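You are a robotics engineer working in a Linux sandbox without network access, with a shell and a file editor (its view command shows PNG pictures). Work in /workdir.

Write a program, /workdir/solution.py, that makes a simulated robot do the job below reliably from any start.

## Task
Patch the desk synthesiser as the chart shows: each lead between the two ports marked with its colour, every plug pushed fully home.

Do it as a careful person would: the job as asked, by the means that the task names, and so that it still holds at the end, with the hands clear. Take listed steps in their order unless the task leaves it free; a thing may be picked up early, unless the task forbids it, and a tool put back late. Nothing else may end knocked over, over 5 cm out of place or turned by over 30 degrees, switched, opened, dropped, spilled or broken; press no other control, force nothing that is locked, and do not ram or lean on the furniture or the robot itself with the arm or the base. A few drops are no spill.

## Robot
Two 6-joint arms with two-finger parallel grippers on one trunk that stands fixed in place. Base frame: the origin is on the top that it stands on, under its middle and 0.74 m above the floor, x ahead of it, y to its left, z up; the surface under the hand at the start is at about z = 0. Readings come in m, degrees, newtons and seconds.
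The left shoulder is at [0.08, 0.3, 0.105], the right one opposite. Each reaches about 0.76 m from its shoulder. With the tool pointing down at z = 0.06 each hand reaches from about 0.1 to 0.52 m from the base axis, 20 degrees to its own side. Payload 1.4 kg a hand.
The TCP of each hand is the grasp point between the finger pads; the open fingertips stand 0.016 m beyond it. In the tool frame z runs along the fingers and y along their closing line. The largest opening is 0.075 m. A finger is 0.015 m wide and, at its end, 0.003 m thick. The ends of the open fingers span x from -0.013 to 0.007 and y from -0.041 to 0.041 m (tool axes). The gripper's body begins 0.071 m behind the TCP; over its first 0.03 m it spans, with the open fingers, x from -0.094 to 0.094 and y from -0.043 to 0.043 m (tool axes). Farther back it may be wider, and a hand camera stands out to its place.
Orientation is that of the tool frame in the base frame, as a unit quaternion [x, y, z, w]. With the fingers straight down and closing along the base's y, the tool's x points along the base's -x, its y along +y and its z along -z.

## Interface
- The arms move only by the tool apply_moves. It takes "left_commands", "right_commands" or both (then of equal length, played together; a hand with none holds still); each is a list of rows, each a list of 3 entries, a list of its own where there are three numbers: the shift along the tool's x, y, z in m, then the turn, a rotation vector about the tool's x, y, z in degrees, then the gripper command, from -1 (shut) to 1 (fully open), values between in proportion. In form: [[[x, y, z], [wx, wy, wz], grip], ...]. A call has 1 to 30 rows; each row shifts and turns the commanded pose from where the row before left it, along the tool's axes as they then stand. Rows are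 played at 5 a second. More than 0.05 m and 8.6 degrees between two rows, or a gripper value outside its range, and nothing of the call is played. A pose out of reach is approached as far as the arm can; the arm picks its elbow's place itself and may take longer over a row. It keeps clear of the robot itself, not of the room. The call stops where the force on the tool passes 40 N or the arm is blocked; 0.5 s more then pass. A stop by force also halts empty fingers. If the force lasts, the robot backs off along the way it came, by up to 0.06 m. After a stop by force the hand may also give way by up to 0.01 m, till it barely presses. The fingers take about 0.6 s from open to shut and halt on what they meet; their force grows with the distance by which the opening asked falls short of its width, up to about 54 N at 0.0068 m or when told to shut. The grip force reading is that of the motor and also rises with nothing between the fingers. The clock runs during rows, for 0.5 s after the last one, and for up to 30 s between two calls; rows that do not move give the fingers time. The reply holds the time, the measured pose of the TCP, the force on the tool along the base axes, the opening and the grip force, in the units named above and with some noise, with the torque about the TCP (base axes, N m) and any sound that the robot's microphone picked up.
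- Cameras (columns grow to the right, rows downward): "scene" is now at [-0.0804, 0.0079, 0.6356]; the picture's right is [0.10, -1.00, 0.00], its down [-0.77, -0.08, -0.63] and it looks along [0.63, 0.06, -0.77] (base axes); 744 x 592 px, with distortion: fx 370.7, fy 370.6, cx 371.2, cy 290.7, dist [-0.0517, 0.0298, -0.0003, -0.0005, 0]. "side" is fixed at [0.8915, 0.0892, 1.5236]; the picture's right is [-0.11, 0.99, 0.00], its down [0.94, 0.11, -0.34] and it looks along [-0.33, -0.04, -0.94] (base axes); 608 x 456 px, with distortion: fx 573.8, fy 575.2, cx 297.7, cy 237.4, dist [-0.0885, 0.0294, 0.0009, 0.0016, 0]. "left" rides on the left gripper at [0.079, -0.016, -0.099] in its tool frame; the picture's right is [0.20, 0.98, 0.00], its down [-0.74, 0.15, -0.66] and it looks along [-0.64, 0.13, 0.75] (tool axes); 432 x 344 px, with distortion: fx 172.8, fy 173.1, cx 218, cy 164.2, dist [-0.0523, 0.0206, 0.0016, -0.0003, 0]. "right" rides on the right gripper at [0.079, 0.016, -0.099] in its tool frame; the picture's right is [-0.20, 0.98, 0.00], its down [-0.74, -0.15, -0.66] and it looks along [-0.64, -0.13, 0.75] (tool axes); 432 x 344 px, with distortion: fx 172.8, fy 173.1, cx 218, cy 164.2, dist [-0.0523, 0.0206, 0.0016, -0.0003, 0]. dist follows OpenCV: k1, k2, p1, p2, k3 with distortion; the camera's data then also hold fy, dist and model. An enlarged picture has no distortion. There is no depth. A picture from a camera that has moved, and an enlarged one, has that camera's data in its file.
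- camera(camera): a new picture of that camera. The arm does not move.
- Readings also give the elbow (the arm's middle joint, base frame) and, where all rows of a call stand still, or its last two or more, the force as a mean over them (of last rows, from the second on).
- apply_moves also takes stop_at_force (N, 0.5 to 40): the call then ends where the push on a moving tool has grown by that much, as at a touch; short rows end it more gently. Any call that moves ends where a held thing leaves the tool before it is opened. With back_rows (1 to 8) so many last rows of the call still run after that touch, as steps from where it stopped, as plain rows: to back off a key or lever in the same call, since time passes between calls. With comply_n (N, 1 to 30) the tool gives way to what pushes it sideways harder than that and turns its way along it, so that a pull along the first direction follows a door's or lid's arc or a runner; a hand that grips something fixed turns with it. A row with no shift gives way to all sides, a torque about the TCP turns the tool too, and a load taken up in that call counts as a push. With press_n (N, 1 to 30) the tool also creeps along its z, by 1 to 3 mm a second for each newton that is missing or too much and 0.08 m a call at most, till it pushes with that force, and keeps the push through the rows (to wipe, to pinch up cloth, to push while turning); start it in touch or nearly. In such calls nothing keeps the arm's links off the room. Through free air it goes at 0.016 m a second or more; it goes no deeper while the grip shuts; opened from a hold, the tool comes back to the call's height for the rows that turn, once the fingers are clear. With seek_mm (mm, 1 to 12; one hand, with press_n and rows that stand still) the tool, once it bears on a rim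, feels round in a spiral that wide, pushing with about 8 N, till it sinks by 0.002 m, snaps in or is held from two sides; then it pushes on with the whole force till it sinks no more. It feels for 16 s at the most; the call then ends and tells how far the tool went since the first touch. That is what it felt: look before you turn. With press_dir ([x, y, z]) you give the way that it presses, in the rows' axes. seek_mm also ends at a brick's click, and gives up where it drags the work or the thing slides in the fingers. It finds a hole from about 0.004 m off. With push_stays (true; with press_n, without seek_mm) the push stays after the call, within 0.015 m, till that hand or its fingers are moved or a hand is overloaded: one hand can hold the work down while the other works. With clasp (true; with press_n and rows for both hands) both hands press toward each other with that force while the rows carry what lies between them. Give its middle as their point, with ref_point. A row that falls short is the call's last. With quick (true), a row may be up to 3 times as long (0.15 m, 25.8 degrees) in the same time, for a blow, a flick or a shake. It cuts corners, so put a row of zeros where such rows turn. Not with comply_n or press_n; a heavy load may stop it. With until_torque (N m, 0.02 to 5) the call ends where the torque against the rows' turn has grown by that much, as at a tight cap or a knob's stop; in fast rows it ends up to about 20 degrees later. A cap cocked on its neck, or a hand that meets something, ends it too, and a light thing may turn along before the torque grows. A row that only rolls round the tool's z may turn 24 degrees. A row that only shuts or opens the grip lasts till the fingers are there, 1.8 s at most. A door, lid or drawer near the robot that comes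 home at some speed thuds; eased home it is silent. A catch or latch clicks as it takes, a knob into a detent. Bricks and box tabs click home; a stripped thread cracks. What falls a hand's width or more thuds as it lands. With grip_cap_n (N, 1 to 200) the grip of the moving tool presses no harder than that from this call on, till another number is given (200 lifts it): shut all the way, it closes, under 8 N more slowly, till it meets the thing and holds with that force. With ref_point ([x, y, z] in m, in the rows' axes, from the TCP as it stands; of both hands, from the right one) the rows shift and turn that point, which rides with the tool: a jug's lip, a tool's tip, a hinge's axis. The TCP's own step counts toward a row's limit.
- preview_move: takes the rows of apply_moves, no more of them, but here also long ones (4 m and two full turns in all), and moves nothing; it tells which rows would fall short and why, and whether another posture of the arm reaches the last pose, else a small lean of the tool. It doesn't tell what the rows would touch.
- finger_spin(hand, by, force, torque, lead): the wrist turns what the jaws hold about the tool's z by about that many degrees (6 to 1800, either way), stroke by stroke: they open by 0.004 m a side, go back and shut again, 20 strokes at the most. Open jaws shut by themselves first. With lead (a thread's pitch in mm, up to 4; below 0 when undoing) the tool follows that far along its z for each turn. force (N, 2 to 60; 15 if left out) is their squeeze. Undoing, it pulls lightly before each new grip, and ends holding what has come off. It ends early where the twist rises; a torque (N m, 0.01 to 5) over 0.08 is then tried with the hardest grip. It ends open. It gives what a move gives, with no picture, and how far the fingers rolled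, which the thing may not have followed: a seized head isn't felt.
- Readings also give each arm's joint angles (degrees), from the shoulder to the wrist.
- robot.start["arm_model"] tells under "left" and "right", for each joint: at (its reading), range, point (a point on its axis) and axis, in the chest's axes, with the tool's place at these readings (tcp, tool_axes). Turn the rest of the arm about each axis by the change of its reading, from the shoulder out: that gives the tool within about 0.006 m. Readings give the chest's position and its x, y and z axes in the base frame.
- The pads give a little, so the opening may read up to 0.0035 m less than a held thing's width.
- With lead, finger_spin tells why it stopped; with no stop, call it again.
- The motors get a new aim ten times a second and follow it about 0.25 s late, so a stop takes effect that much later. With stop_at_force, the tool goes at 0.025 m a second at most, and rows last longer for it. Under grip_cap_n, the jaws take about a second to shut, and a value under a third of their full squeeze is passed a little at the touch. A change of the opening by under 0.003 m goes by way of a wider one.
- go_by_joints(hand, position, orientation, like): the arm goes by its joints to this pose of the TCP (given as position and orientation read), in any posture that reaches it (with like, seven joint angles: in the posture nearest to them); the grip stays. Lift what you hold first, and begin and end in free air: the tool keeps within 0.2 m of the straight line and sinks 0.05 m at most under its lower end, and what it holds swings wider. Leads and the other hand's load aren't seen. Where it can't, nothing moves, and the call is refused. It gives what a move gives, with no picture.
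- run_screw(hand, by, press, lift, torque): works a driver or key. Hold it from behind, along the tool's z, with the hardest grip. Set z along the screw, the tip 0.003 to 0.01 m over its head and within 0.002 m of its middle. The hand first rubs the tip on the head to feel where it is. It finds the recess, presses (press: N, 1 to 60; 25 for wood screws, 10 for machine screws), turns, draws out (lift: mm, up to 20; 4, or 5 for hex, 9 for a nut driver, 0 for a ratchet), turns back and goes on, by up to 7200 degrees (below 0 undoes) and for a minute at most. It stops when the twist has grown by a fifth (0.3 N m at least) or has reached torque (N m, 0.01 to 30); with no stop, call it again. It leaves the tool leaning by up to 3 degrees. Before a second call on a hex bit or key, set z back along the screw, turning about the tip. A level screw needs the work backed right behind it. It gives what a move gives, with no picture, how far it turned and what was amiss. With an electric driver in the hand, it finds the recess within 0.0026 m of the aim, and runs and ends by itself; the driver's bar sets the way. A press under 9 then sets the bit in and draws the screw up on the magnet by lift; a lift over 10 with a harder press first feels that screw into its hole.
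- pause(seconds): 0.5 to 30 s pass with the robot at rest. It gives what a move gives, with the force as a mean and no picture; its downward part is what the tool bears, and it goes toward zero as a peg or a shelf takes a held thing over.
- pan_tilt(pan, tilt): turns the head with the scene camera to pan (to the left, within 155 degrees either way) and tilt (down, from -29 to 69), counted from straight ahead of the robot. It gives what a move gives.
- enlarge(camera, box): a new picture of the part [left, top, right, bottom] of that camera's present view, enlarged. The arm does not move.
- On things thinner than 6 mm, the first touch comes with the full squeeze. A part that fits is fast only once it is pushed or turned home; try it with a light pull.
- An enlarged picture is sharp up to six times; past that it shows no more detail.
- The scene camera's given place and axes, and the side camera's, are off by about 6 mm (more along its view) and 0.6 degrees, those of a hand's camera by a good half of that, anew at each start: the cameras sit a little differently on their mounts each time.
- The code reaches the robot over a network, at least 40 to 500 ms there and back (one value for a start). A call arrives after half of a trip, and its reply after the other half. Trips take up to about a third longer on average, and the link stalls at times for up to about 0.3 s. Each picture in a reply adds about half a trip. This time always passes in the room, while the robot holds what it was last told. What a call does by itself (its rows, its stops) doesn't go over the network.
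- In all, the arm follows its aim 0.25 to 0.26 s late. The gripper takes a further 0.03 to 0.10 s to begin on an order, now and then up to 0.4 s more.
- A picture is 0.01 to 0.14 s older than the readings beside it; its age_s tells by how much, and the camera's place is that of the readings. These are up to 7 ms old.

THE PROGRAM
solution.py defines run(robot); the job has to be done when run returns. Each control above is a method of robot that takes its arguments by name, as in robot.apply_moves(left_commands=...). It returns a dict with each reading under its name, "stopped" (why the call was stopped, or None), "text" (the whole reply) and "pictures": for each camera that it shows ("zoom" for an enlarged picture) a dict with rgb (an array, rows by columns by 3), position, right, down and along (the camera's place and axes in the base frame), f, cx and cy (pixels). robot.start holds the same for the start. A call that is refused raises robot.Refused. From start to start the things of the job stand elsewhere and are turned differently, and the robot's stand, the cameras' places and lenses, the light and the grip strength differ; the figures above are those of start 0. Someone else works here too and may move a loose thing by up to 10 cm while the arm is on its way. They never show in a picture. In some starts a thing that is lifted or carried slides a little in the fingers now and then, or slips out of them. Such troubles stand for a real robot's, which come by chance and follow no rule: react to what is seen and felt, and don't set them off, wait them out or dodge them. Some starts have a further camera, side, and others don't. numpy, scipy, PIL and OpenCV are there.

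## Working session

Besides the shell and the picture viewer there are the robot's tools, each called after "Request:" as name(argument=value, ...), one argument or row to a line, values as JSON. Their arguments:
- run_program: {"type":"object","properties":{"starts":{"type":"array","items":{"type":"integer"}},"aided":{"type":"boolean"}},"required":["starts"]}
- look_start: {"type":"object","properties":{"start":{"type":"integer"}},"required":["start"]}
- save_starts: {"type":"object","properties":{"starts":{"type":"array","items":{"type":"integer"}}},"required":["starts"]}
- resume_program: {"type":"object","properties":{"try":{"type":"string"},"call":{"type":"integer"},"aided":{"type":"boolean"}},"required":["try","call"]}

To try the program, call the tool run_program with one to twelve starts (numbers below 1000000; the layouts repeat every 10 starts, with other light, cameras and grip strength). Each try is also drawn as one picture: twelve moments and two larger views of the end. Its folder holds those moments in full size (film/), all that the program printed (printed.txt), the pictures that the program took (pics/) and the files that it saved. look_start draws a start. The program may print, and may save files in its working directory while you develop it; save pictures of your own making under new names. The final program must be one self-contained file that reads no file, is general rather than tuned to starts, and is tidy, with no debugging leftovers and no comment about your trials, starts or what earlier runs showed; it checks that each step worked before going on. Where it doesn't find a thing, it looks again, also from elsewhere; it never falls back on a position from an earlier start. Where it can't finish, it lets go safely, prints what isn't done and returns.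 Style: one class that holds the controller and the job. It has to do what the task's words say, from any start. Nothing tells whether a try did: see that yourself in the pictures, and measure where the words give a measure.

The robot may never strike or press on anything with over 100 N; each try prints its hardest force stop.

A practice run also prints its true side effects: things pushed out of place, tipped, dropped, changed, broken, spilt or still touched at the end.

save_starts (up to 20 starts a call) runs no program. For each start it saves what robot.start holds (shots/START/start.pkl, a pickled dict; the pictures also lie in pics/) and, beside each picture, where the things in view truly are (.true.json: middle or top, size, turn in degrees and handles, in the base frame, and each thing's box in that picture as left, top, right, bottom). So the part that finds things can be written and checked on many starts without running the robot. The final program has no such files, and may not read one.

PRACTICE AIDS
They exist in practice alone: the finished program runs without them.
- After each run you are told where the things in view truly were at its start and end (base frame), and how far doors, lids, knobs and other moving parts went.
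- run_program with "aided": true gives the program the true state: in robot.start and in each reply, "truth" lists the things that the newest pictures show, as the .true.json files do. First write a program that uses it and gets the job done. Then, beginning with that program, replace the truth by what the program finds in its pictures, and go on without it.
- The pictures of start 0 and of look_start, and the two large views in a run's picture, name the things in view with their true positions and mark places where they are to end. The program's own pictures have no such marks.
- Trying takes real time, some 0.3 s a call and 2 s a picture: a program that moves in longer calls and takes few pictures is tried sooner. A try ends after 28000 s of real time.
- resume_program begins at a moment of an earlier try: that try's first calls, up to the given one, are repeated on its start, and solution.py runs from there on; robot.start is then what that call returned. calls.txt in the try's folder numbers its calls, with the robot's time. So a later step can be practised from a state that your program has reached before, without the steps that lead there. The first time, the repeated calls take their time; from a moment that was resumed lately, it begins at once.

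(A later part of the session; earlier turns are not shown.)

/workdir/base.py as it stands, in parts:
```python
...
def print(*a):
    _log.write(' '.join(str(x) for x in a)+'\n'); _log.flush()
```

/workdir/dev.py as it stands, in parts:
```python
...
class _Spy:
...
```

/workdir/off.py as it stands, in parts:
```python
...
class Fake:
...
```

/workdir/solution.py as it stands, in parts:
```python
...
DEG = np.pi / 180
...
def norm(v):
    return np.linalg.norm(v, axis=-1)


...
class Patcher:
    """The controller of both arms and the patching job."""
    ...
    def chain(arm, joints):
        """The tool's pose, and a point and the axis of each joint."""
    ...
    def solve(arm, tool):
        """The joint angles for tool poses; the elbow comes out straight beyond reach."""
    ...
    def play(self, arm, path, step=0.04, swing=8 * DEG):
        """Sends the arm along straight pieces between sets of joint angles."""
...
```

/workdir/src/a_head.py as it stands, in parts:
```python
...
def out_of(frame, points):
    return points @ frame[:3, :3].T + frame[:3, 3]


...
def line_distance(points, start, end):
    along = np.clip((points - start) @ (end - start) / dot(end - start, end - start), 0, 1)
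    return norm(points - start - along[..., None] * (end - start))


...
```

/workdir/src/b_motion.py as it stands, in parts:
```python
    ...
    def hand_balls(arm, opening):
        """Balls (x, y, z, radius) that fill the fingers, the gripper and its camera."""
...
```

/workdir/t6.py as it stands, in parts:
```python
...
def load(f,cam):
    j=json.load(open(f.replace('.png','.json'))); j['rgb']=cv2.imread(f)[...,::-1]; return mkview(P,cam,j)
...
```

```bash
cd /workdir && cat src/d_plugs.py src/e_plan.py src/f_steps.py
```

```text
    # Seeing plugs

    @staticmethod
    def colour_map(rgb, colour, leeway=1):
        """How much each pixel looks like the lead's colour, from 0 to 1."""
        hue, saturation, value = cv2.split(cv2.cvtColor(rgb, cv2.COLOR_RGB2HSV))
        if COLOURS[colour] is None:
            return ramp(saturation, 0.36, 0.2) * ramp(value, 0.15, 0.7)
        middle, spread, least = COLOURS[colour]
        off = abs((hue - middle + 180) % 360 - 180) / spread
        return ramp(off, 1.3 * leeway, 0.7 / leeway) * ramp(saturation, least - 0.08, least + 0.1) * ramp(value, 0.05, 0.14)

    def layers(self, view, colour, blur):
        """The view's colours and its likeness to the lead, blurred by so many pixels."""
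        key = colour, max(round(2 * np.log2(blur)), -1)
        if key not in view.layers:
            layers = np.dstack([np.sqrt(view.rgb), self.colour_map(view.rgb, colour)]).astype(np.float32)
            view.layers[key] = cv2.GaussianBlur(layers, (0, 0), 2 ** (key[1] / 2))
        return view.layers[key]

    @staticmethod
    def outline(points, axes, eye):
        """Samples of plugs' outlines as seen from the eye: place, outward direction, station."""
        sides = ([(t, BODY_RADIUS) for t in np.linspace(-0.002, 0.002 - BODY, 8)]
                 + [(t, SHAFT_RADIUS) for t in np.linspace(0.006, SHAFT - 0.003, 7)]
                 + [(-0.033, 0.00375), (-0.036, 0.0033)])
        rims = ([(-0.0001, 0.0068, a, 1) for a in (35, 50, 130, 145)]
                + [(0.0001 - BODY, 0.0068, a, -1) for a in (30, 40, 140, 150)]
                + [(SHAFT, 0.0016, a, 1) for a in (65, 90, 115)])
        station, radius, angle, end = np.array([(*side, a, 0) for side in sides for a in (0, 180)] + rims).T
        axes = axes[..., None, :]
        middles = points[..., None, :] + station[:, None] * axes
        ray = unit(eye - middles)
        across = unit(np.cross(axes, ray))
        depth = np.cross(across, axes) * -np.sign(dot(ray, axes) * end)[..., None]
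        cos, sin = np.cos(angle * DEG)[:, None], np.sin(angle * DEG)[:, None]
        lengthwise = np.cross(ray, across) * end[:, None]
        outward = unit(across * cos * (abs(dot(ray, axes))[..., None] + 1e-6) + lengthwise * sin)
        return middles + radius[:, None] * (across * cos + depth * sin), outward, station

    def hidden(self, view, points):
        """Which points a hand, an arm, the synthesiser or the picture's edge hides."""
        eye = view.frame[:3, 3]
        steps = np.cumsum(np.linspace(0.001, 0.008, 20) if view.camera in HANDS else np.linspace(0.001, 0.028, 32))
        sight = points[..., None, :] + unit(eye - points)[..., None, :] * steps[:, None]
        blocked = box_distance(into(self.synth, sight), [-0.128, -0.16, -0.05], [0.08, 0.16, 0]) < 0
        for arm, tool, opening in view.hands:
            x, y, z = np.moveaxis(into(tool, sight), -1, 0)
            back, out = 0.018 - z, abs(y) - opening / 2
            within = (back > 0) & (back < 0.18) & (x < 0.008) & (x > np.maximum(-0.009 - 1.2 * back, -0.096))
            blocked |= within & np.where(back < 0.075, (out > 0.0003) & (out < 0.005 + 0.35 * back), abs(y) < 0.045)
            if view.camera != arm.hand:
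                links = self.chain(arm, self.solve(arm, tool))[1][1:5]
                for start, end in zip(links, links[1:]):
                    blocked |= line_distance(sight, start, end) < 0.035
        return blocked.any(-1) | ~in_picture(view, points)

    def edge_strength(self, colour, inner, outer, station):
        """How much pairs of samples just inside and outside an outline speak for it."""
        contrast = norm(inner[..., :3] - outer[..., :3])
        likeness = inner[..., 3] * (1 - (0.8 if COLOURS[colour] else 0.2) * outer[..., 3])
        metal = 1 - inner[..., 3] * (0.8 if COLOURS[colour] else 0)
        return contrast / (contrast + 0.06) * np.where(station > 0, metal, likeness)

    def plug_scores(self, view, colour, points, axes, gap):
        """The edge strength along the outlines of supposed plugs, with gap as the tolerance."""
        places, outward, station = self.outline(points, axes, view.frame[:3, 3])
        depth = max(np.mean(into(view.frame, points)[..., 2]), 0.05)
        layers = self.layers(view, colour, 0.5 * gap * view.f / depth)
        inner, outer = (sample(view, layers, places + side * gap * outward) for side in (-1, 1))
        return self.edge_strength(colour, inner, outer, station) * in_picture(view, places + 2 * gap * outward)

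    def scatter_fit(self, views, colour, place, spread):
        """The plug pose that fits best among those that place makes of parameters round zero."""
        tries = self.random.normal(size=(700, len(spread))) * spread
        for gap, width in ((0.0022, 0.35), (0.0016, 0.18), (0.001, 0.08), (0.0007, 0)):
            points, axes = place(tries)
            scores = sum(self.plug_scores(view, colour, points, axes, gap).mean(-1) for view in views)
            best = tries[np.argsort(-scores)[:12]]
            tries = np.r_[best, np.repeat(best, 25, 0) + self.random.normal(size=(300, len(spread))) * spread * width]
        return points[scores.argmax()], axes[scores.argmax()]

    def edge_fit(self, views, colour, point, axis, ties=()):
        """Fits a plug to the edges near its outline; returns point, axis and a score.

        A tie (station, normal, offset, tolerance) keeps a point of the axis near a plane.
        """
        offsets = np.arange(-34, 35) * 0.0001
        shown = [~self.hidden(view, self.outline(point, axis, view.frame[:3, 3])[0]) for view in views]
        for width in (1.2, 1, 0.8, 0.6, 0.5, 0.4, 0.35, 0.3, 0.25, 0.25, 0.25):
            rows = [np.diag(np.repeat([1 / 0.003, 1 / 0.1], 3)), [np.r_[0, 0, 0, axis] * 1e4]]
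            sides = [np.zeros(7)]
            for station, normal, offset, tolerance in ties:
                rows.append([np.r_[normal, station * normal] / tolerance])
                sides.append([(offset - (point + station * axis) @ normal) / tolerance])
            for view, seen in zip(views, shown):
                places, outward, station = self.outline(point, axis, view.frame[:3, 3])
                pixel = norm(point - view.frame[:3, 3]) / view.f
                lag = 2 * int(np.clip(round(1.2 * pixel / 0.0001), 3, 10))
                profile = sample(view, self.layers(view, colour, 0.7),
                                 places[:, None] + outward[:, None] * offsets[:, None])
                middles = offsets[lag // 2:-lag // 2]
                contrast = norm(profile[:, :-lag, :3] - profile[:, lag:, :3])
                weight = self.edge_strength(colour, profile[:, :-lag], profile[:, lag:], station[:, None]) ** 2
                weight *= np.exp(-0.5 * (middles / max(width * 0.001, pixel)) ** 2)
                shift = (weight * contrast) @ middles / ((weight * contrast).sum(1) + 1e-9)
                trust = np.sqrt(weight.max(1)) * seen / (0.0002 + 0.5 * pixel)
                rows.append(np.c_[outward, station[:, None] * outward] * trust[:, None])
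                sides.append(1.3 * shift * trust)
            change = np.linalg.lstsq(np.concatenate(rows), np.concatenate(sides), rcond=None)[0]
            point, axis = point + change[:3], unit(axis + change[3:])
        scores = np.array([self.plug_scores(view, colour, point, axis, 0.0007) for view in views]) * shown
        station = self.outline(point, axis, views[0].frame[:3, 3])[2]
        body, shaft = (scores[:, part].sum() / max(np.array(shown)[:, part].sum(), 8)
                       for part in (station < 0, station > 0))
        return SimpleNamespace(point=point, axis=axis, body=body, shaft=shaft, score=body ** 0.6 * shaft ** 0.4)

    def ground(self, points):
        """The height of the desk, the mat or the panel under the points."""
        on_mat = box_distance(into(self.mat, points)[..., :2], [-0.18, -0.405], [0.163, 0.405]) < 0
        on_panel = box_distance(into(self.synth, points)[..., :2], [-0.128, -0.16], [0.08, 0.16]) < 0
        return np.where(on_panel, PANEL_Z, MAT_Z * on_mat)

    def blobs(self, view, colour, middle, reach):
        """The directions in which the view shows the colour about as thick as a plug's body."""
        offsets = np.arange(-reach, reach, 0.001)
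        points = grid(offsets, offsets, [0])[:, :, 0] + middle
        layers = sample(view, self.layers(view, colour, 0.7), points)
        likeness = layers[..., 3] * (1 if COLOURS[colour] else 2 * layers[..., :3].min(-1) ** 2)
        thick, wide = (cv2.morphologyEx(likeness, cv2.MORPH_OPEN, cv2.getStructuringElement(cv2.MORPH_ELLIPSE, (k, k)))
                       for k in (9, 29))
        strength = cv2.GaussianBlur(thick - wide, (0, 0), 6)
        peaks = np.argwhere((strength == cv2.dilate(strength, np.ones((15, 15)))) & (strength > 0.12))
        peaks = peaks[np.argsort(-strength[tuple(peaks.T)])]
        return unit(points[tuple(peaks.T)] - view.frame[:3, 3])

    def spot_plugs(self, views, colour, middle, reach):
        """The loose plugs of a colour that the views show round a place, best first."""
        found = []
        for view in views:
            eye = view.frame[:3, 3]
            for ray in self.blobs(view, colour, middle, reach)[:8]:
                sight = eye + ray * ((np.arange(0.1, 0, -0.001) - eye[2]) / ray[2])[:, None]
                resting = sight[np.argmax(sight[:, 2] <= self.ground(sight) + BODY_RADIUS)]
                if any(line_distance(self.middle(fit), eye, resting) < 0.01 for fit in found):
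                    continue
                fit = self.fit_on_ray(views, view, colour, resting)
                if fit.score > 0.4 and all(norm(self.middle(fit) - self.middle(other)) > 0.012 for other in found):
                    found.append(fit)
        return sorted(found, key=lambda fit: -fit.score)

    def fit_on_ray(self, views, view, colour, resting):
        """Fits a plug whose body shows in the view as if it rested at this place."""
        up = view.frame[:3, 3] - resting

        def place(tries):
            heading, dip = tries[:, 3] + first, tries[:, 4]
            axes = np.c_[np.cos(heading) * np.cos(dip), np.sin(heading) * np.cos(dip), -np.sin(dip)]
            rise = np.maximum(0.044 * np.sin(dip) - 0.005, 0) + np.maximum(tries[:, 2], 0)
            return resting + tries[:, :3] * [1, 1, 0] + rise[:, None] * up / up[2] + axes * BODY / 2, axes

        first = 0
        tries = grid([0], [0], [0], np.arange(0, 360, 10) * DEG, [0, 0.5])[0, 0, 0]
        scores = self.plug_scores(view, colour, *place(tries.reshape(-1, 5)), 0.0025).reshape(36, 2, -1).mean(-1).max(-1)
        fits = []
        for _ in range(2):
            first = tries[scores.argmax(), 0, 3]
            scores[np.cos(tries[:, 0, 3] - first) > 0.5] = 0
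            start = self.scatter_fit(views, colour, place, np.array([0.002, 0.002, 0.012, 0.2, 0.4]))
            fit = self.edge_fit(views, colour, *start)
            fits.append(self.edge_fit(views, colour, fit.point, fit.axis, self.support(fit)))
        return max(fits, key=lambda fit: fit.score)

    def support(self, plug):
        """A tie that rests the plug's lowest part on what lies under it, if that is near."""
        stations = np.array([SHAFT - 0.001, 0, -BODY])
        points = plug.point + stations[:, None] * plug.axis
        rest = self.ground(points) + norm(plug.axis[:2]) * np.array([SHAFT_RADIUS, BODY_RADIUS, BODY_RADIUS])
        lowest = np.argmin(points[:, 2] - rest)
        return [(stations[lowest], Z, rest[lowest], 0.001)] if abs(points[lowest, 2] - rest[lowest]) < 0.015 else []

    @staticmethod
    def middle(plug):
        return plug.point - plug.axis * BODY / 2

    # Choosing postures

    @staticmethod
    def grasp_pose(point, axis, slant, approach):
        """The tool pose that holds a plug from the approach direction, its axis slant off the fingers."""
        sin, cos = np.sin(slant)[..., None], np.cos(slant)[..., None]
        x, z = sin * axis - cos * approach, cos * axis + sin * approach
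        axes = np.stack([x, np.cross(z, x), z], -1)
        return pose(point - axis * BODY / 2 - axes @ PINCH, axes)

    def awkwardness(self, arm, tools, opening, skip):
        """A cost of tool poses for nearness to joint limits and to things; infinite if impossible."""
        joints = self.joints_for(arm, tools)
        raised = self.joints_for(arm, shifted(tools, 0.045 * Z))
        margin = np.minimum(np.minimum(joints, raised) - JOINT_LOW, JOINT_HIGH - np.maximum(joints, raised))
        margin = (margin * [1, 1, 0.4, 1, 1, 1]).min(-1)
        cost = np.full(margin.shape, np.inf)
        able = margin > 3 * DEG
        gap = self.clearance(arm, joints[able], opening, skip, tips=False)
        brush = np.maximum(self.brush(arm, joints[able]), self.brush(arm, raised[able]))
        cost[able] = (2 * ramp(margin[able], 14 * DEG, 3 * DEG) ** 2 + 3 * ramp(gap, 0.012, 0.003) ** 2
                      + 500 * brush + np.where(gap < 0.003, np.inf, 0))
        return cost

    @staticmethod
    def approaches(axis, angles):
        """Directions square to a plug: round a standing one, or to either side of straight down."""
        first = X if axis[2] < -0.95 else -Z
        return turn(-axis, angles) @ unit(first - (first @ axis) * axis)

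    def pick_options(self, arm, plug, slants):
        """For each slant, the cost and the approach angle of the best way to take the plug."""
        standing = plug.axis[2] < -0.95
        reach = 180 if standing else 20 + 100 * plug.axis[2] ** 2
        angles = np.linspace(-reach, reach, 61 if standing else 11) * DEG
        tools = self.grasp_pose(plug.point, plug.axis, slants[:, None], self.approaches(plug.axis, angles))
        cost = self.awkwardness(arm, tools, 0.028, plug) + 20 * tools[..., 2, 1] ** 2
        return cost.min(1), angles[cost.argmin(1)]

    def entry_options(self, arm, plug, port, slants):
        """For each slant, the cost and the heading of the best way to start the plug into the port."""
        headings = np.arange(-180, 180, 5) * DEG
        hole = out_of(self.synth, PORTS[port])
        tools = self.grasp_pose(hole + 0.012 * Z, -Z, slants[:, None], self.approaches(-Z, headings))
        in_line = abs(unit(tools[..., :2, 2]) @ unit(hole - self.camera_frame("scene")[:3, 3])[:2])
        cost = self.awkwardness(arm, tools, 0.028, plug) + 2 * in_line ** 2
        return cost.min(1), headings[cost.argmin(1)]

    # Getting ready

    def viewpoints(self, arm, targets):
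        """Safe postures that show the hand's camera most of the targets past the shut fingers.

        Returns their joints, the camera's place from the targets' middle, and the share that shows.
        """
        joints = self.random.uniform([-75, -16, 22, -60, -82, -112], [75, 60, 120, 82, 82, 112], (60000, 6)) * DEG
        tools = self.chain(arm, joints + arm.errors[:6])[0]
        cameras = tools @ arm.mount
        local = (targets - cameras[:, None, :3, 3]) @ cameras[:, :3, :3]
        across, down = np.moveaxis(local[..., :2] / np.maximum(local[..., 2:], 1e-3), -1, 0)
        fingers = (down > -0.33) & (abs(across) < 0.3 + 0.55 * down + 0.3 * (down > 0.3))
        share = ((abs(across) < 1.2) & (abs(down) < 0.93) & ~fingers).mean(1)
        able = share > 0.5
        if self.chart is None:
            able &= (-arm.side * joints[:, 0] < 20 * DEG) & (np.minimum(cameras, tools)[:, 0, 3] > 0.31)
        able[able] = (self.clearance(arm, joints[able], 0.01) > 0.045) & (self.brush(arm, joints[able]) == 0)
        if not able.any():
            raise Setback(f"the {arm.hand} hand finds no place to look from")
        return joints[able], cameras[able, :3, 3] - targets.mean(0), share[able]

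    def calibrate(self, arm):
        """Looks at the panel from unlike postures to learn where the hand truly is."""
        options, eyes, share = self.viewpoints(arm, out_of(self.synth, PORTS))
        options = options[(share > 0.85) & (norm(eyes) < 0.33) & (unit(eyes)[:, 2] > 0.45)]
        visited = [self.joints(arm)]
        while len(arm.sightings) < 7:
            if len(visited) > 14 or not len(options):
                raise Setback(f"the {arm.hand} hand's camera does not make out the panel")
            visited.append(options[np.argmax(norm((options[:, None] - visited) * [2, 2, 1, 1, 1, 1]).min(1))])
            self.travel(arm, visited[-1])
            view = self.look(arm.hand, out_of(self.synth, PORTS), 0.03)
            if len(arm.sightings) < 4:
                seen = self.search_panel(view, self.synth, 0.05, np.arange(-8, 9, 2) * DEG)
                view.frame = self.synth @ np.linalg.inv(seen) @ view.frame
            if self.register(view, 0.01) >= 4 and self.register(view) >= 10:
                self.learn_errors(arm, view)

    def study_chart(self):
        """Reads the chart, which stands between the arms and faces away from the head."""
        around = pose([0.265, 0, 0], SHEET_AXES)
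        targets = out_of(around, grid([-0.22, -0.155, -0.09], np.linspace(-0.23, 0.11, 7), [0]).reshape(-1, 3))
        for attempt in range(8):
            arm = self.arms["right" if attempt % 2 else "left"]
            with contextlib.suppress(Setback):
                options, eyes, share = self.viewpoints(arm, targets)
                self.travel(arm, options[np.argmax(3 * share + unit(eyes) @ SHEET_AXES[:, 2])])
                self.read_chart(self.look(arm.hand, targets))
            self.rest(arm)
            if self.wanted:
                return
        raise Setback("the chart could not be read")

    def prepare(self):
        self.find_panel()
        for arm in self.arms.values():
            arm.grip = -0.9
            self.rest(arm)
        for arm in self.arms.values():
            self.calibrate(arm)
            self.rest(arm)
        self.study_chart()
        for colour in self.wanted:
            ends = [SimpleNamespace(colour=colour, point=None, axis=None, port=None, home=False) for _ in range(2)]
            ends[0].mate, ends[1].mate = ends[::-1]
            self.plugs += ends

    # Handling a plug

    def close_views(self, arm, target, radius=0.045):
        return [self.look(camera, target, radius) for camera in (arm.hand, "scene")]

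    def refit(self, views, plug, slack):
        """Fits the plug anew, near where it was thought to be."""
        def place(tries):
            return plug.point + tries[:, :3], unit(plug.axis + tries[:, 3:])

        fit = self.edge_fit(views, plug.colour, *self.scatter_fit(views, plug.colour, place, np.repeat([slack, 30 * slack], 3)))
        return self.edge_fit(views, plug.colour, fit.point, fit.axis, self.support(fit))

    def pick(self, arm, plug, slant, angle):
        def grasp():
            return self.grasp_pose(plug.point, plug.axis, slant, self.approaches(plug.axis, angle))

        arm.grip = -0.2
        self.travel(arm, self.joints_for(arm, shifted(grasp(), 0.04 * Z)))
        fit = self.refit(self.close_views(arm, plug.point), plug, 0.004)
        if fit.score < 0.35:
            raise Setback(f"a {plug.colour} plug is no longer where it was")
        plug.point, plug.axis = fit.point, fit.axis
        self.glide(arm, shifted(grasp(), 0.012 * Z))
        self.steer(arm, self.tool(arm), shifted(grasp(), 0.008 * Z))
        self.settle(arm, grasp(), 0.001, 3)
        self.set_fingers(arm, 0)
        if not 0.0105 < self.opening(arm) < 0.015:
            raise Setback(f"the {plug.colour} plug is not between the fingers")
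        tool = self.tool(arm)
        arm.held = plug
        arm.grasp = SimpleNamespace(point=into(tool, plug.point) * [1, 0, 1], axis=unit(plug.axis @ tool[:3, :3] * [1, 0, 1]))
        self.glide(arm, shifted(tool, 0.045 * Z))

    def sight_held(self, arm, hole=None):
        """Measures how the plug sits in the fingers; near a hole, also the tool's error there."""
        tool, grasp = self.tool(arm), arm.grasp
        if hole is None:
            views = [self.look(arm.hand, out_of(tool, grasp.point), 0.05)]
        else:
            views = self.close_views(arm, hole + 0.02 * Z, 0.055)
            self.register(views[0])
        fix = views[0].frame @ np.linalg.inv(self.camera_frame(arm.hand))
        tool = fix @ tool

        def place(tries):
            axes = turn(Y, tries[:, 3]) @ grasp.axis
            return out_of(tool, self.middle(grasp) + tries[:, :3] + axes * BODY / 2), axes @ tool[:3, :3].T

        across = tool[:3, 1]
        ties = [(station, across, across @ tool[:3, 3], 0.001) for station in (0, -BODY)]
        start = self.scatter_fit(views, arm.held.colour, place, np.array([0.002, 0.0007, 0.002, 0.06]))
        fit = self.edge_fit(views, arm.held.colour, *start, ties)
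        arm.grasp = SimpleNamespace(point=into(tool, fit.point), axis=fit.axis @ tool[:3, :3])
        return fix

    def upright(self, arm, tip, heading):
        """The tool pose that stands the held plug upright with its tip at a place."""
        grasp = arm.grasp
        axes = aimed(heading, np.arctan2(grasp.axis[0], grasp.axis[2]))
        return pose(tip - axes @ (grasp.point + SHAFT * grasp.axis), axes)
```

```bash
cd /workdir && cat dev.py x1.py ed.py off.py tools.py
```

```text
import pickle as _pk, time as _time, os as _os, traceback as _tb
np.set_printoptions(precision=4,suppress=True,linewidth=250)
_log=open('log.txt','w'); _t0=_time.time()
def log(*a):
    _log.write(' '.join(str(x) for x in a)+'\n'); _log.flush()
class _Spy:
    def __init__(s,r): s.r=r; s.start=r.start; s.Refused=r.Refused; s.n=0; s.truth=None
    def __getattr__(s,k):
        def f(**kw):
            out=getattr(s.r,k)(**kw); s.n+=1
            if out.get('truth'): s.truth=out['truth']
            if k=='apply_moves':
                extra=[l for l in out['text'].split('\n') if l.strip() and not l.startswith(('left_','right_','chest','head','time','stops so far')) and 'allow a turn' not in l]
                if extra: log('      TEXT',s.n,extra)
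            return out
        return f
def _truth(self,colour,near=None):
    t=[x for x in self.robot.truth or [] if x['name']==colour+' patch plug']
    if near is not None: t=sorted(t,key=lambda x:norm(np.array(x['centre'])-near))[:1]
    return [(list(map(float,x['centre'])),x.get('tilt')) for x in t]
def _wrap(name,after=None,before=None):
    f=getattr(Patcher,name,None)
    if f is None: return
    def g(self,*a,**k):
        if before: before(self,*a,**k)
        r=f(self,*a,**k)
        if after: after(self,r,*a,**k)
        return r
    setattr(Patcher,name,g)
def _short(x):
    if hasattr(x,'hand'): return x.hand
    if hasattr(x,'mate'): return f'{x.colour}@{x.point} ax {None if x.axis is None else x.axis.round(2)} port {x.port}'
    if isinstance(x,float): return round(x/DEG)
    return x
def _stamp(self): return '[#%d t%.0f r%.0f]'%(self.robot.n,self.reading['time'],_time.time()-_t0)
for _n in ('calibrate','study_chart','pick','enter','seat','press','survey','lay','let_go','take','check_seat','regrip'):
    _wrap(_n,before=lambda self,*a,_n=_n,**k: log(_stamp(self),_n,*map(_short,a)))
def _looked(self,v,*a): v.n=self.robot.n
_wrap('look',_looked)
_wrap('register',lambda self,r,v,*a: log('      reg',v.n,r,(1000*((v.frame-v.f0)@[0,0,.125,1])[:3]).round(1)),lambda self,v,*a: setattr(v,'f0',v.frame))
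_wrap('read_chart',lambda self,r,v: (log('chart',v.n,r,self.wanted,None if self.chart is None else (self.chart[:3,3],self.chart[0,1]/DEG)),_dump(self,'chart',[v],None)))
_os.makedirs('fits',exist_ok=True)
def _state(self): return {k:v for k,v in self.__dict__.items() if k not in('robot','reading','lenses','marks')}
def _dump(self,kind,views,args):
    vs=[SimpleNamespace(**{k:x for k,x in v.__dict__.items() if k not in('rgb','layers')}) for v in views]
    _dump.k=getattr(_dump,'k',0)+1
    _pk.dump((kind,vs,args,self.robot.truth,_state(self)),open('fits/%04d_%s_%d.pkl'%(self.robot.n,kind,_dump.k),'wb'))
def _fit(f): return f'c {f.point-0.004*f.axis} ax {f.axis.round(2)} tilt {np.degrees(np.arccos(-f.axis[2])):.0f} sc {f.body:.2f} {f.shaft:.2f}'
_depth=[0]
def _edge(self,f,views,colour,point,axis,ties=(),**k):
    if not _depth[0]:
        log('      fit',[v.n for v in views],_fit(f),_truth(self,colour,f.point)); _dump(self,'fit',views,(colour,point,axis,ties,[f]))
_wrap('edge_fit',_edge)
def _spotted(self,r,views,colour,*a):
    _depth[0]=0; log('   spot',[v.n for v in views],colour,_truth(self,colour)); [log('      ',_fit(f)) for f in r]; _dump(self,'spot',views,(colour,*a,r))
_wrap('spot_plugs',_spotted,lambda *a: _depth.__setitem__(0,1))
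def _steered(self,r,arm,now,goal,*a):
    T=self.tool(arm); h=arm.hand
    log('        steer',self.robot.n,(1000*(goal-now)[:3,3]).round(1),'moved',(1000*(T-self._was)[:3,3]).round(1),'lag',((self.solve(arm,arm.command)-self.joints(arm))/DEG).round(1),'F',self.reading[h+'_ft_force'])
_wrap('steer',_steered,lambda self,arm,*a: setattr(self,'_was',self.tool(arm)))
_wrap('set_fingers',lambda self,r,arm,*a,**k: log('      fingers',self.robot.n,a,self.opening(arm),self.reading[arm.hand+'_grasp_force']))
def save(self,name):
    d=dict(self.__dict__); d.pop('robot'); _pk.dump(d,open(f'state_{name}.pkl','wb')); log(_stamp(self),'SAVED',name)
def restore(robot,path):
    P=Patcher.__new__(Patcher); P.__dict__.update(_pk.load(open(path,'rb'))); P.robot=_Spy(robot)
    return P
def run(robot):
    P=Patcher(_Spy(robot)); P.prepare()
    for a in P.arms.values(): log((a.errors[:9]/DEG).round(1),(a.errors[9:15]*1000).round(1),(a.errors[15:]/DEG).round(2))
    log(P.synth[:3,3]); save(P,'prep')
import re,glob
def rep(old,new,n=1):
    hits=[f for f in sorted(glob.glob('/workdir/src/[a-z]_*.py')) if old in open(f).read()]
    assert hits,('missing',old[:70])
    assert n==0 or sum(open(f).read().count(old) for f in hits)==n,('count',old[:70])
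    for f in hits:
        s=open(f).read(); open(f,'w').write(s.replace(old,new))
def meth(name,new):
    """replace a whole method"""
    for f in sorted(glob.glob('/workdir/src/[a-z]_*.py')):
        s=open(f).read()
        m=re.search(r'(    @staticmethod\n)?    def '+name+r'\(.*?(?=^    (def|@|#) ?|^def |\Z)',s,re.S|re.M)
        if m and (m.start()==0 or s[m.start()-1]=='\n'):
            open(f,'w').write(s[:m.start()]+(new.strip('\n')+'\n\n' if new.strip() else '')+s[m.end():]); return
    raise Exception('no '+name)
"""offline helpers"""
import numpy as np, cv2, pickle, glob, json, time, os, tools
np.set_printoptions(precision=4,suppress=True,linewidth=170)
exec(''.join(open(f).read() for f in sorted(glob.glob('/workdir/src/[a-z]_*.py'))))
class Fake:
    def __init__(s,st): s.start=pickle.load(open(f'/workdir/shots/{st}/start.pkl','rb'))
def mkview(P,cam,p,frame=None,hands=()):
    return SimpleNamespace(camera=cam,frame=P.camera_pose(p) if frame is None else frame,rgb=p['rgb'].astype('f4')/255,f=p['f'],centre=np.array([p['cx'],p['cy']]),layers={},hands=list(hands))
def draw(P,v,fits,size=300,half=0.05,at=None):
    c=project(v,fits[0].point if at is None else at); r=half*v.f/max(into(v.frame,fits[0].point if at is None else at)[2],.03); k=size/2/r
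    M=np.array([[k,0,size/2-k*c[0]],[0,k,size/2-k*c[1]]])
    im=cv2.warpAffine((v.rgb[...,::-1]*255).astype('u1'),M,(size,size),flags=2)
    for f in fits:
        pl,_,_=P.outline(f.point,f.axis,v.frame[:3,3])
        for u,h in zip(project(v,pl),P.hidden(v,pl)):
            cv2.circle(im,tuple(np.clip((M@[*u,1]*16),-1e6,1e6).astype(int)),16,(255,255,0) if h else (255,0,255),-1,16,4)
    if fits and hasattr(fits[0],'body'): cv2.putText(im,'%.2f %.2f'%(fits[0].body,fits[0].shaft),(2,14),0,.5,(0,255,255))
    return im
import cv2,numpy as np,sys
def mont(files,out,cols=3,size=None,labels=True):
    ims=[cv2.imread(f) if isinstance(f,str) else f for f in files]
    if size is None: size=(max(i.shape[1] for i in ims),max(i.shape[0] for i in ims))
    T=[]
    for k,i in enumerate(ims):
        s=min(size[0]/i.shape[1],size[1]/i.shape[0])
        j=cv2.resize(i,(int(i.shape[1]*s),int(i.shape[0]*s)),interpolation=cv2.INTER_AREA if s<1 else cv2.INTER_CUBIC)
        c=np.zeros((size[1],size[0],3),np.uint8); c[:j.shape[0],:j.shape[1]]=j
        if labels and isinstance(files[k],str): cv2.putText(c,files[k].split('/')[-1],(3,14),0,0.5,(0,255,255),1)
        T.append(c)
    while len(T)%cols: T.append(np.zeros_like(T[0]))
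    cv2.imwrite(out,np.vstack([np.hstack(T[i:i+cols]) for i in range(0,len(T),cols)]))
if __name__=='__main__':
    mont(sys.argv[4:],sys.argv[1],int(sys.argv[2]),tuple(map(int,sys.argv[3].split('x'))))
```

```bash
cd /workdir && cat runs/011_start0/log.txt | cut -c1-400; cat runs/011_start0/calls.txt | tail -20 | cut -c1-200; ls runs/011_start0 runs/011_start0/film
```

```text
      reg 4 15 [ 0.8 -3.2  1.1]
[#6 t16 r12] calibrate left
      reg 9 28 [-12.7  -3.   -2.2]
      reg 9 28 [-0.1 -0.  -0. ]
      reg 11 25 [ 1.2 -0.6  1.9]
      reg 11 25 [ 0. -0.  0.]
      reg 13 33 [ 0.3 -5.6 -1.3]
      reg 13 33 [-0. -0.  0.]
      reg 16 35 [-1.4  4.2  3.2]
      reg 16 35 [-0.  0. -0.]
      reg 18 30 [-0.6 -0.5 -0.5]
      reg 18 30 [-0. -0.  0.]
      reg 21 25 [-0.4 -0.5 -0.6]
      reg 21 25 [-0. -0. -0.]
      reg 24 28 [-0.4 -0.4  0.1]
      reg 24 28 [-0.  0.  0.]
[#26 t87 r56] calibrate right
      reg 29 32 [ 3.6  1.7 -2.6]
      reg 29 32 [ 0. -0. -0.]
      reg 31 30 [-0.3  1.   1. ]
      reg 31 30 [-0.  0.  0.]
      reg 33 34 [-0.5  2.5 -0. ]
      reg 33 34 [-0.  0.  0.]
      reg 36 26 [ 2.4  1.4 -1.7]
      reg 36 26 [ 0. -0. -0.]
      reg 38 32 [0.6 0.3 0.9]
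      reg 38 32 [-0. -0. -0.]
      reg 40 33 [ 0.3 -1.  -1.4]
      reg 40 33 [-0. -0.  0.]
      reg 42 30 [ 0.4  0.7 -0.8]
      reg 42 30 [ 0.  0. -0.]
[#43 t144 r91] study_chart
      TEXT 44 ["left hand out of reach, approached as far as the arm can: row 15 (row 15: the arm would meet the robot's body; short by 0.008 m and 3.0 degrees)"]
      TEXT 46 ["left hand out of reach, approached as far as the arm can: row 12 (row 12: the arm would meet the robot's body; short by 0.009 m and 3.0 degrees)"]
28 95.5 s apply_moves
29 95.8 s enlarge
30 100.6 s apply_moves
31 100.8 s enlarge
32 107.4 s apply_moves
33 107.7 s enlarge
34 115.3 s apply_moves
35 116.3 s apply_moves
36 116.6 s enlarge
37 122.7 s apply_moves
38 123.0 s enlarge
39 129.6 s apply_moves
40 129.8 s enlarge
41 136.3 s apply_moves
42 136.6 s enlarge
43 143.5 s apply_moves
44 147.6 s apply_moves
45 148.6 s go_by_joints
46 152.1 s apply_moves
47 153.1 s go_by_joints
runs/011_start0:
calls.txt
film
film.png
fits
log.txt
pics
printed.txt
solution.py

runs/011_start0/film:
00_0s.png
01_10s.png
02_24s.png
03_34s.png
04_49s.png
05_68s.png
06_85s.png
07_101s.png
08_115s.png
09_123s.png
10_137s.png
11_153s.png
```

View /workdir/start0/pics/000_side.png

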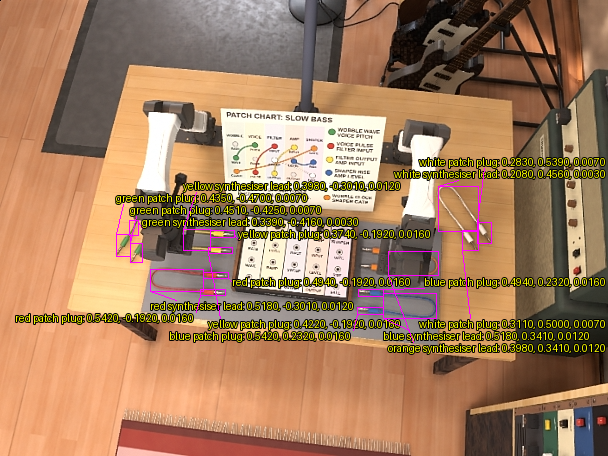

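View /workdir/start0/pics/000_scene.png

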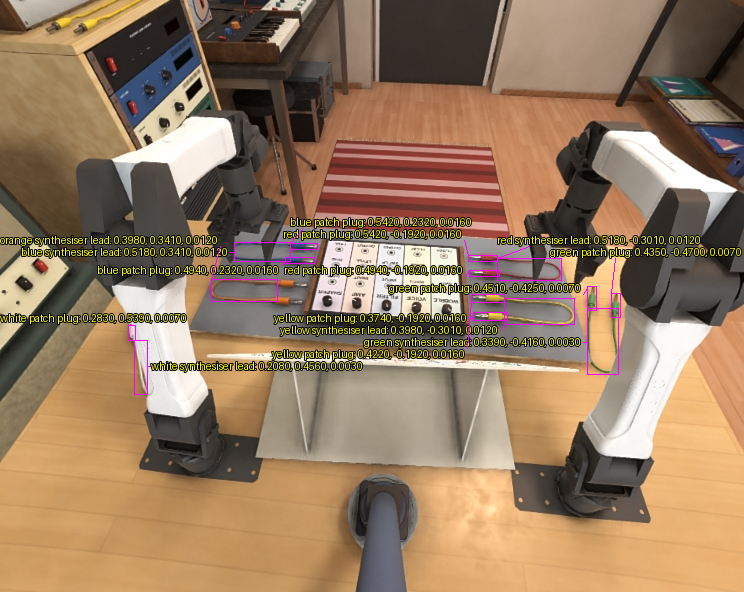

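View /workdir/runs/011_start0/film.png

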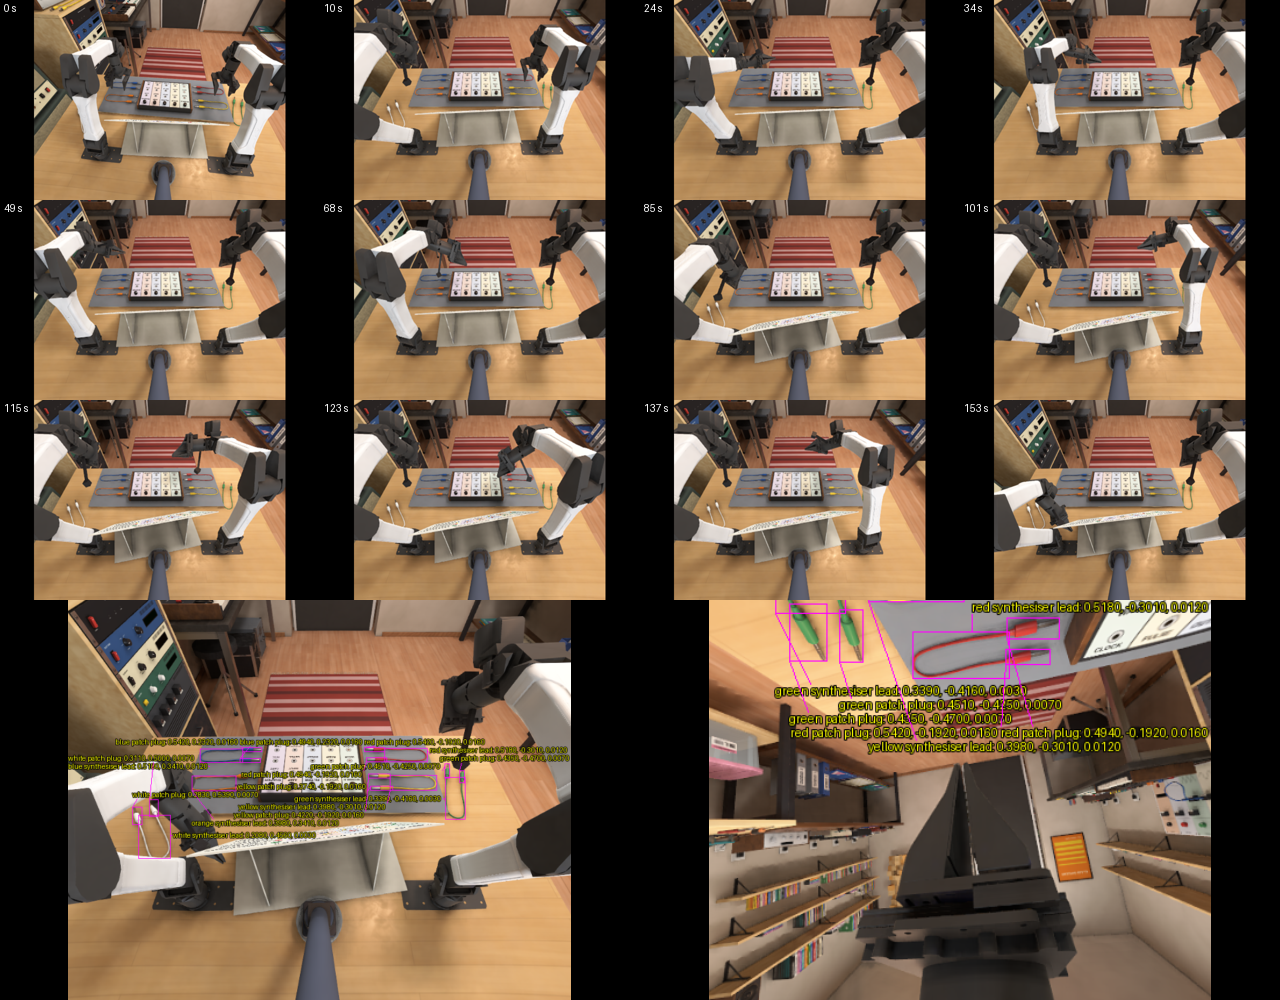

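```bash
cd /workdir && cat > x2.py <<'EOF'
def run(robot):
    P=Patcher(_Spy(robot)); out=[]
    for arm in P.arms.values():
        P.play(arm,[np.array([0, -12, 82, 70, 0, 0]) * DEG])
    rng=np.random.default_rng(int(abs(robot.start['left_position'][2])*1e5))
    for k in range(300):
        arm=P.arms['left' if k%2 else 'right']
        while True:
            q=rng.uniform([-80,-22,8,-87,-87,-117],[80,70,150,87,87,117])*DEG
            T=P.chain(arm,q)[0]
            if 0.0<T[2,3]<0.3 and (k%3==0 or norm(T[:2,3]-arm.base[:2])<0.3): break
        qs=np.linspace(P.solve(arm,arm.command),q,25); poses=P.chain(arm,qs)[0]
        hops = np.linalg.inv(poses[:-1]) @ poses[1:]
        turns = Rotation.from_matrix(hops[:, :3, :3]).as_rotvec(degrees=True)
        rows = [[hop[:3, 3].tolist(), vector.tolist(), arm.grip] for hop, vector in zip(hops, turns)]
        try: t=robot.preview_move(**{arm.hand+'_commands':rows})['text']
        except Exception as e: t='EXC '+str(e)
        out.append((arm.hand,qs,t))
    _pk.dump(out,open('prev.pkl','wb'))
EOF
cat > mk.sh <<'EOF'
#!/bin/bash
cd /workdir; cat src/[a-z]_*.py dev.py $1 > solution.py; python3 -m py_compile solution.py && echo built
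EOF
chmod +x mk.sh; ./mk.sh x2.py
```

```text
built
```

Request:
run_program(
  starts=[0],
  aided=true,
)

```text
start 0: the program ran to its end; ended at 89 s after 302 calls; force stops 0; side effects: none; picture: runs/012_start0/film.png
truly, at the start (base frame, m): green synthesiser lead middle [0.339, -0.416, 0.003]; green patch plug middle [0.451, -0.425, 0.007], turned 63.0 degrees; green patch plug middle [0.435, -0.47, 0.007], turned -102.0 degrees; red synthesiser lead middle [0.518, -0.301, 0.012]; red patch plug middle [0.494, -0.192, 0.016], turned 136.0 degrees; red patch plug middle [0.542, -0.192, 0.016], turned 34.0 degrees; yellow synthesiser lead middle [0.398, -0.301, 0.012]; yellow patch plug middle [0.374, -0.192, 0.016], turned 134.0 degrees; yellow patch plug middle [0.422, -0.192, 0.016], turned 49.0 degrees; blue synthesiser lead middle [0.518, 0.341, 0.012]; blue patch plug middle [0.542, 0.232, 0.016], turned -33.0 degrees; blue patch plug middle [0.494, 0.232, 0.016], turned -132.0 degrees; white synthesiser lead middle [0.208, 0.456, 0.003]; white patch plug middle [0.283, 0.539, 0.007], turned 102.0 degrees; white patch plug middle [0.311, 0.5, 0.007], turned -30.0 degrees; orange synthesiser lead middle [0.398, 0.341, 0.012]
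truly, at the end (base frame, m): green synthesiser lead middle [0.339, -0.416, 0.003]; green patch plug middle [0.451, -0.425, 0.007], turned 63.0 degrees; green patch plug middle [0.435, -0.47, 0.007], turned -102.0 degrees; red synthesiser lead middle [0.518, -0.301, 0.012]; red patch plug middle [0.494, -0.192, 0.016], turned 136.0 degrees; red patch plug middle [0.542, -0.192, 0.016], turned 34.0 degrees; yellow synthesiser lead middle [0.398, -0.301, 0.012]; yellow patch plug middle [0.374, -0.192, 0.016], turned 134.0 degrees; yellow patch plug middle [0.422, -0.192, 0.016], turned 49.0 degrees; blue synthesiser lead middle [0.518, 0.341, 0.012]; blue patch plug middle [0.542, 0.232, 0.016], turned -33.0 degrees; blue patch plug middle [0.494, 0.232, 0.016], turned -132.0 degrees; white synthesiser lead middle [0.208, 0.456, 0.003]; white patch plug middle [0.283, 0.539, 0.007], turned 102.0 degrees; white patch plug middle [0.311, 0.5, 0.007], turned -30.0 degrees; orange synthesiser lead middle [0.398, 0.341, 0.012]
```

```bash
cd /workdir && cat > t7.py <<'EOF'
from off import *
import re,collections
P=Patcher(Fake(0)); out=pickle.load(open('runs/012_start0/prev.pkl','rb'))
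c=collections.Counter(re.sub(r'[\d\.\-]+','#',t)[:150] for h,q,t in out)
for k,v in c.most_common(8): print(v,k)
print([t for h,q,t in out if 'body' in t][0][:600])
EOF
python3 t7.py
```

```text
227 every row is in reach
7 right hand would fall short: row #, #, #, #, #, #, # (row #: the arm would meet the robot's body; short by # m and # degrees; no clear posture reaches
5 right hand would fall short: row # (row #: the arm would meet the robot's body; short by # m and # degrees; no clear posture reaches the last pose fro
4 left hand would fall short: row #, #, #, #, #, # (row #: the arm would meet the robot's body; short by # m and # degrees; no clear posture reaches the
4 left hand would fall short: row #, # (row #: the arm would meet the robot's body; short by # m and # degrees; no clear posture reaches the last pose f
4 right hand would fall short: row #, #, # (row #: the arm would meet the robot's body; short by # m and # degrees; no clear posture reaches the last po
4 right hand would fall short: row #, #, #, # (row #: the arm would meet the robot's body; short by # m and # degrees; no clear posture reaches the last
4 right hand would fall short: row #, # (row #: the arm would meet the robot's body; short by # m and # degrees; no clear posture reaches the last pose 
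left hand would fall short: row 19, 20, 21, 22, 23, 24 (row 19: the arm would meet the robot's body; short by 0.013 m and 3.0 degrees; no clear posture reaches the last pose from here; it does with the tool turned by [-5.0, -12.0, 27.0] degrees about the base axes)
```

```bash
cd /workdir && cat > t7.py <<'EOF'
from off import *
import re,collections
P=Patcher(Fake(0)); out=pickle.load(open('runs/012_start0/prev.pkl','rb'))
def feat(arm,q):
    T,L,_=P.chain(arm,q); b=P.hand_balls(arm,0.075); p=out_of(T,b[:,:3])
    up=(line_distance(p,L[1],L[2])-b[:,3]); ba=(line_distance(p,L[0]-0.2*Z,L[0])-b[:,3]); fo=(line_distance(p,L[2],L[3])-b[:,3])
    pole=(norm(p[:,:2]-[-0.1,0])-b[:,3])
    return [up.min(),ba.min(),fo.min(),pole.min(),up.argmin(),ba.argmin(),fo.argmin()]
bad=[];good=[]
for h,qs,t in out:
    arm=P.arms[h]; m=re.search(r'\(row (\d+): ([^;]*)',t)
    n=25
    if m:
        n=int(m[1]); bad.append((feat(arm,qs[n]),(qs[n]/DEG).round(),m[2][-12:]))
    good+=[feat(arm,q) for q in qs[:n]]
good=np.array(good); print(good.min(0))
B=np.array([b[0] for b in bad]); 
for b in sorted(bad,key=lambda b:-min(b[0][:2]))[:22]: print(np.round(b[0],3),b[1],b[2])
print(len(bad))
EOF
python3 t7.py
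```

```text
[0.0379 0.005  0.0339 0.0894 0.     0.     2.    ]
[0.284 0.537 0.034 0.442 2.    0.    2.   ] [-62.  64.  25. -15.  52.  75.] he other arm
[0.238 0.462 0.034 0.749 2.    2.    2.   ] [-20.  65.  69. -77. -33. -12.] he shoulder)
[0.236 0.461 0.034 0.299 2.    2.    2.   ] [-76.  59.  69. -79.  46. -77.] he shoulder)
[0.235 0.442 0.034 0.75  2.    2.    2.   ] [ 32.  50.  78. -80. -19. -48.] he shoulder)
[0.229 0.339 0.034 0.649 2.    2.    2.   ] [-70.  18. 111. -84. -63.  33.] he shoulder)
[0.212 0.263 0.034 0.098 0.    2.    2.   ] [-70.  11. 124.  -3. -65. -92.] robot's body
[0.197 0.246 0.034 0.334 2.    2.    2.   ] [ 45.  15. 136. -79. -37. -68.] he shoulder)
[ 0.183  0.218  0.034  0.139  0.    32.     2.   ] [ 60.  17. 111.  61.  49.  48.] robot's body
[0.172 0.21  0.034 0.439 2.    2.    2.   ] [ -9.   8. 145. -82. -36.  20.] he shoulder)
[0.161 0.182 0.034 0.51  2.    0.    2.   ] [-73.  -5. 148. -84.  71.  49.] he shoulder)
[0.155 0.159 0.034 0.107 0.    0.    2.   ] [ 62. -14. 138.  12.  72. -31.] robot's body
[0.154 0.184 0.034 0.355 2.    2.    2.   ] [-25. -17. 150. -84.  74. -15.] he shoulder)
[ 0.141  0.135  0.034  0.13  10.     6.     2.   ] [ 52.  34. 124.  73.  63.  52.] robot's body
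[ 0.118  0.12   0.034  0.098 10.    38.     2.   ] [ 68.  23. 127.  75.  55.  50.] robot's body
[0.122 0.118 0.034 0.454 7.    7.    2.   ] [-45.  37. 128.  79. -74. -79.] robot's body
[0.12  0.117 0.034 0.443 7.    7.    2.   ] [-63.  16. 133.  65. -63. -77.] robot's body
[0.114 0.104 0.034 0.22  6.    6.    2.   ] [ 21.  36. 128.  76.  64.  79.] robot's body
[ 0.122  0.1    0.034  0.173 10.     6.     2.   ] [ 37.  42. 127.  76.  61.  48.] robot's body
[ 0.094  0.098  0.034  0.405  0.    13.     2.   ] [ 43.  16. 122.  78.  27. -50.] robot's body
[ 0.106  0.092  0.034  0.217 11.    39.     2.   ] [-28.  17. 132.  66. -39. -58.] robot's body
[0.087 0.097 0.034 0.215 2.    7.    2.   ] [-19.  14. 145.  49. -75. -90.] robot's body
[0.082 0.082 0.034 0.418 0.    2.    2.   ] [-79.  38. 141.  60.  77.  34.] robot's body
73
```

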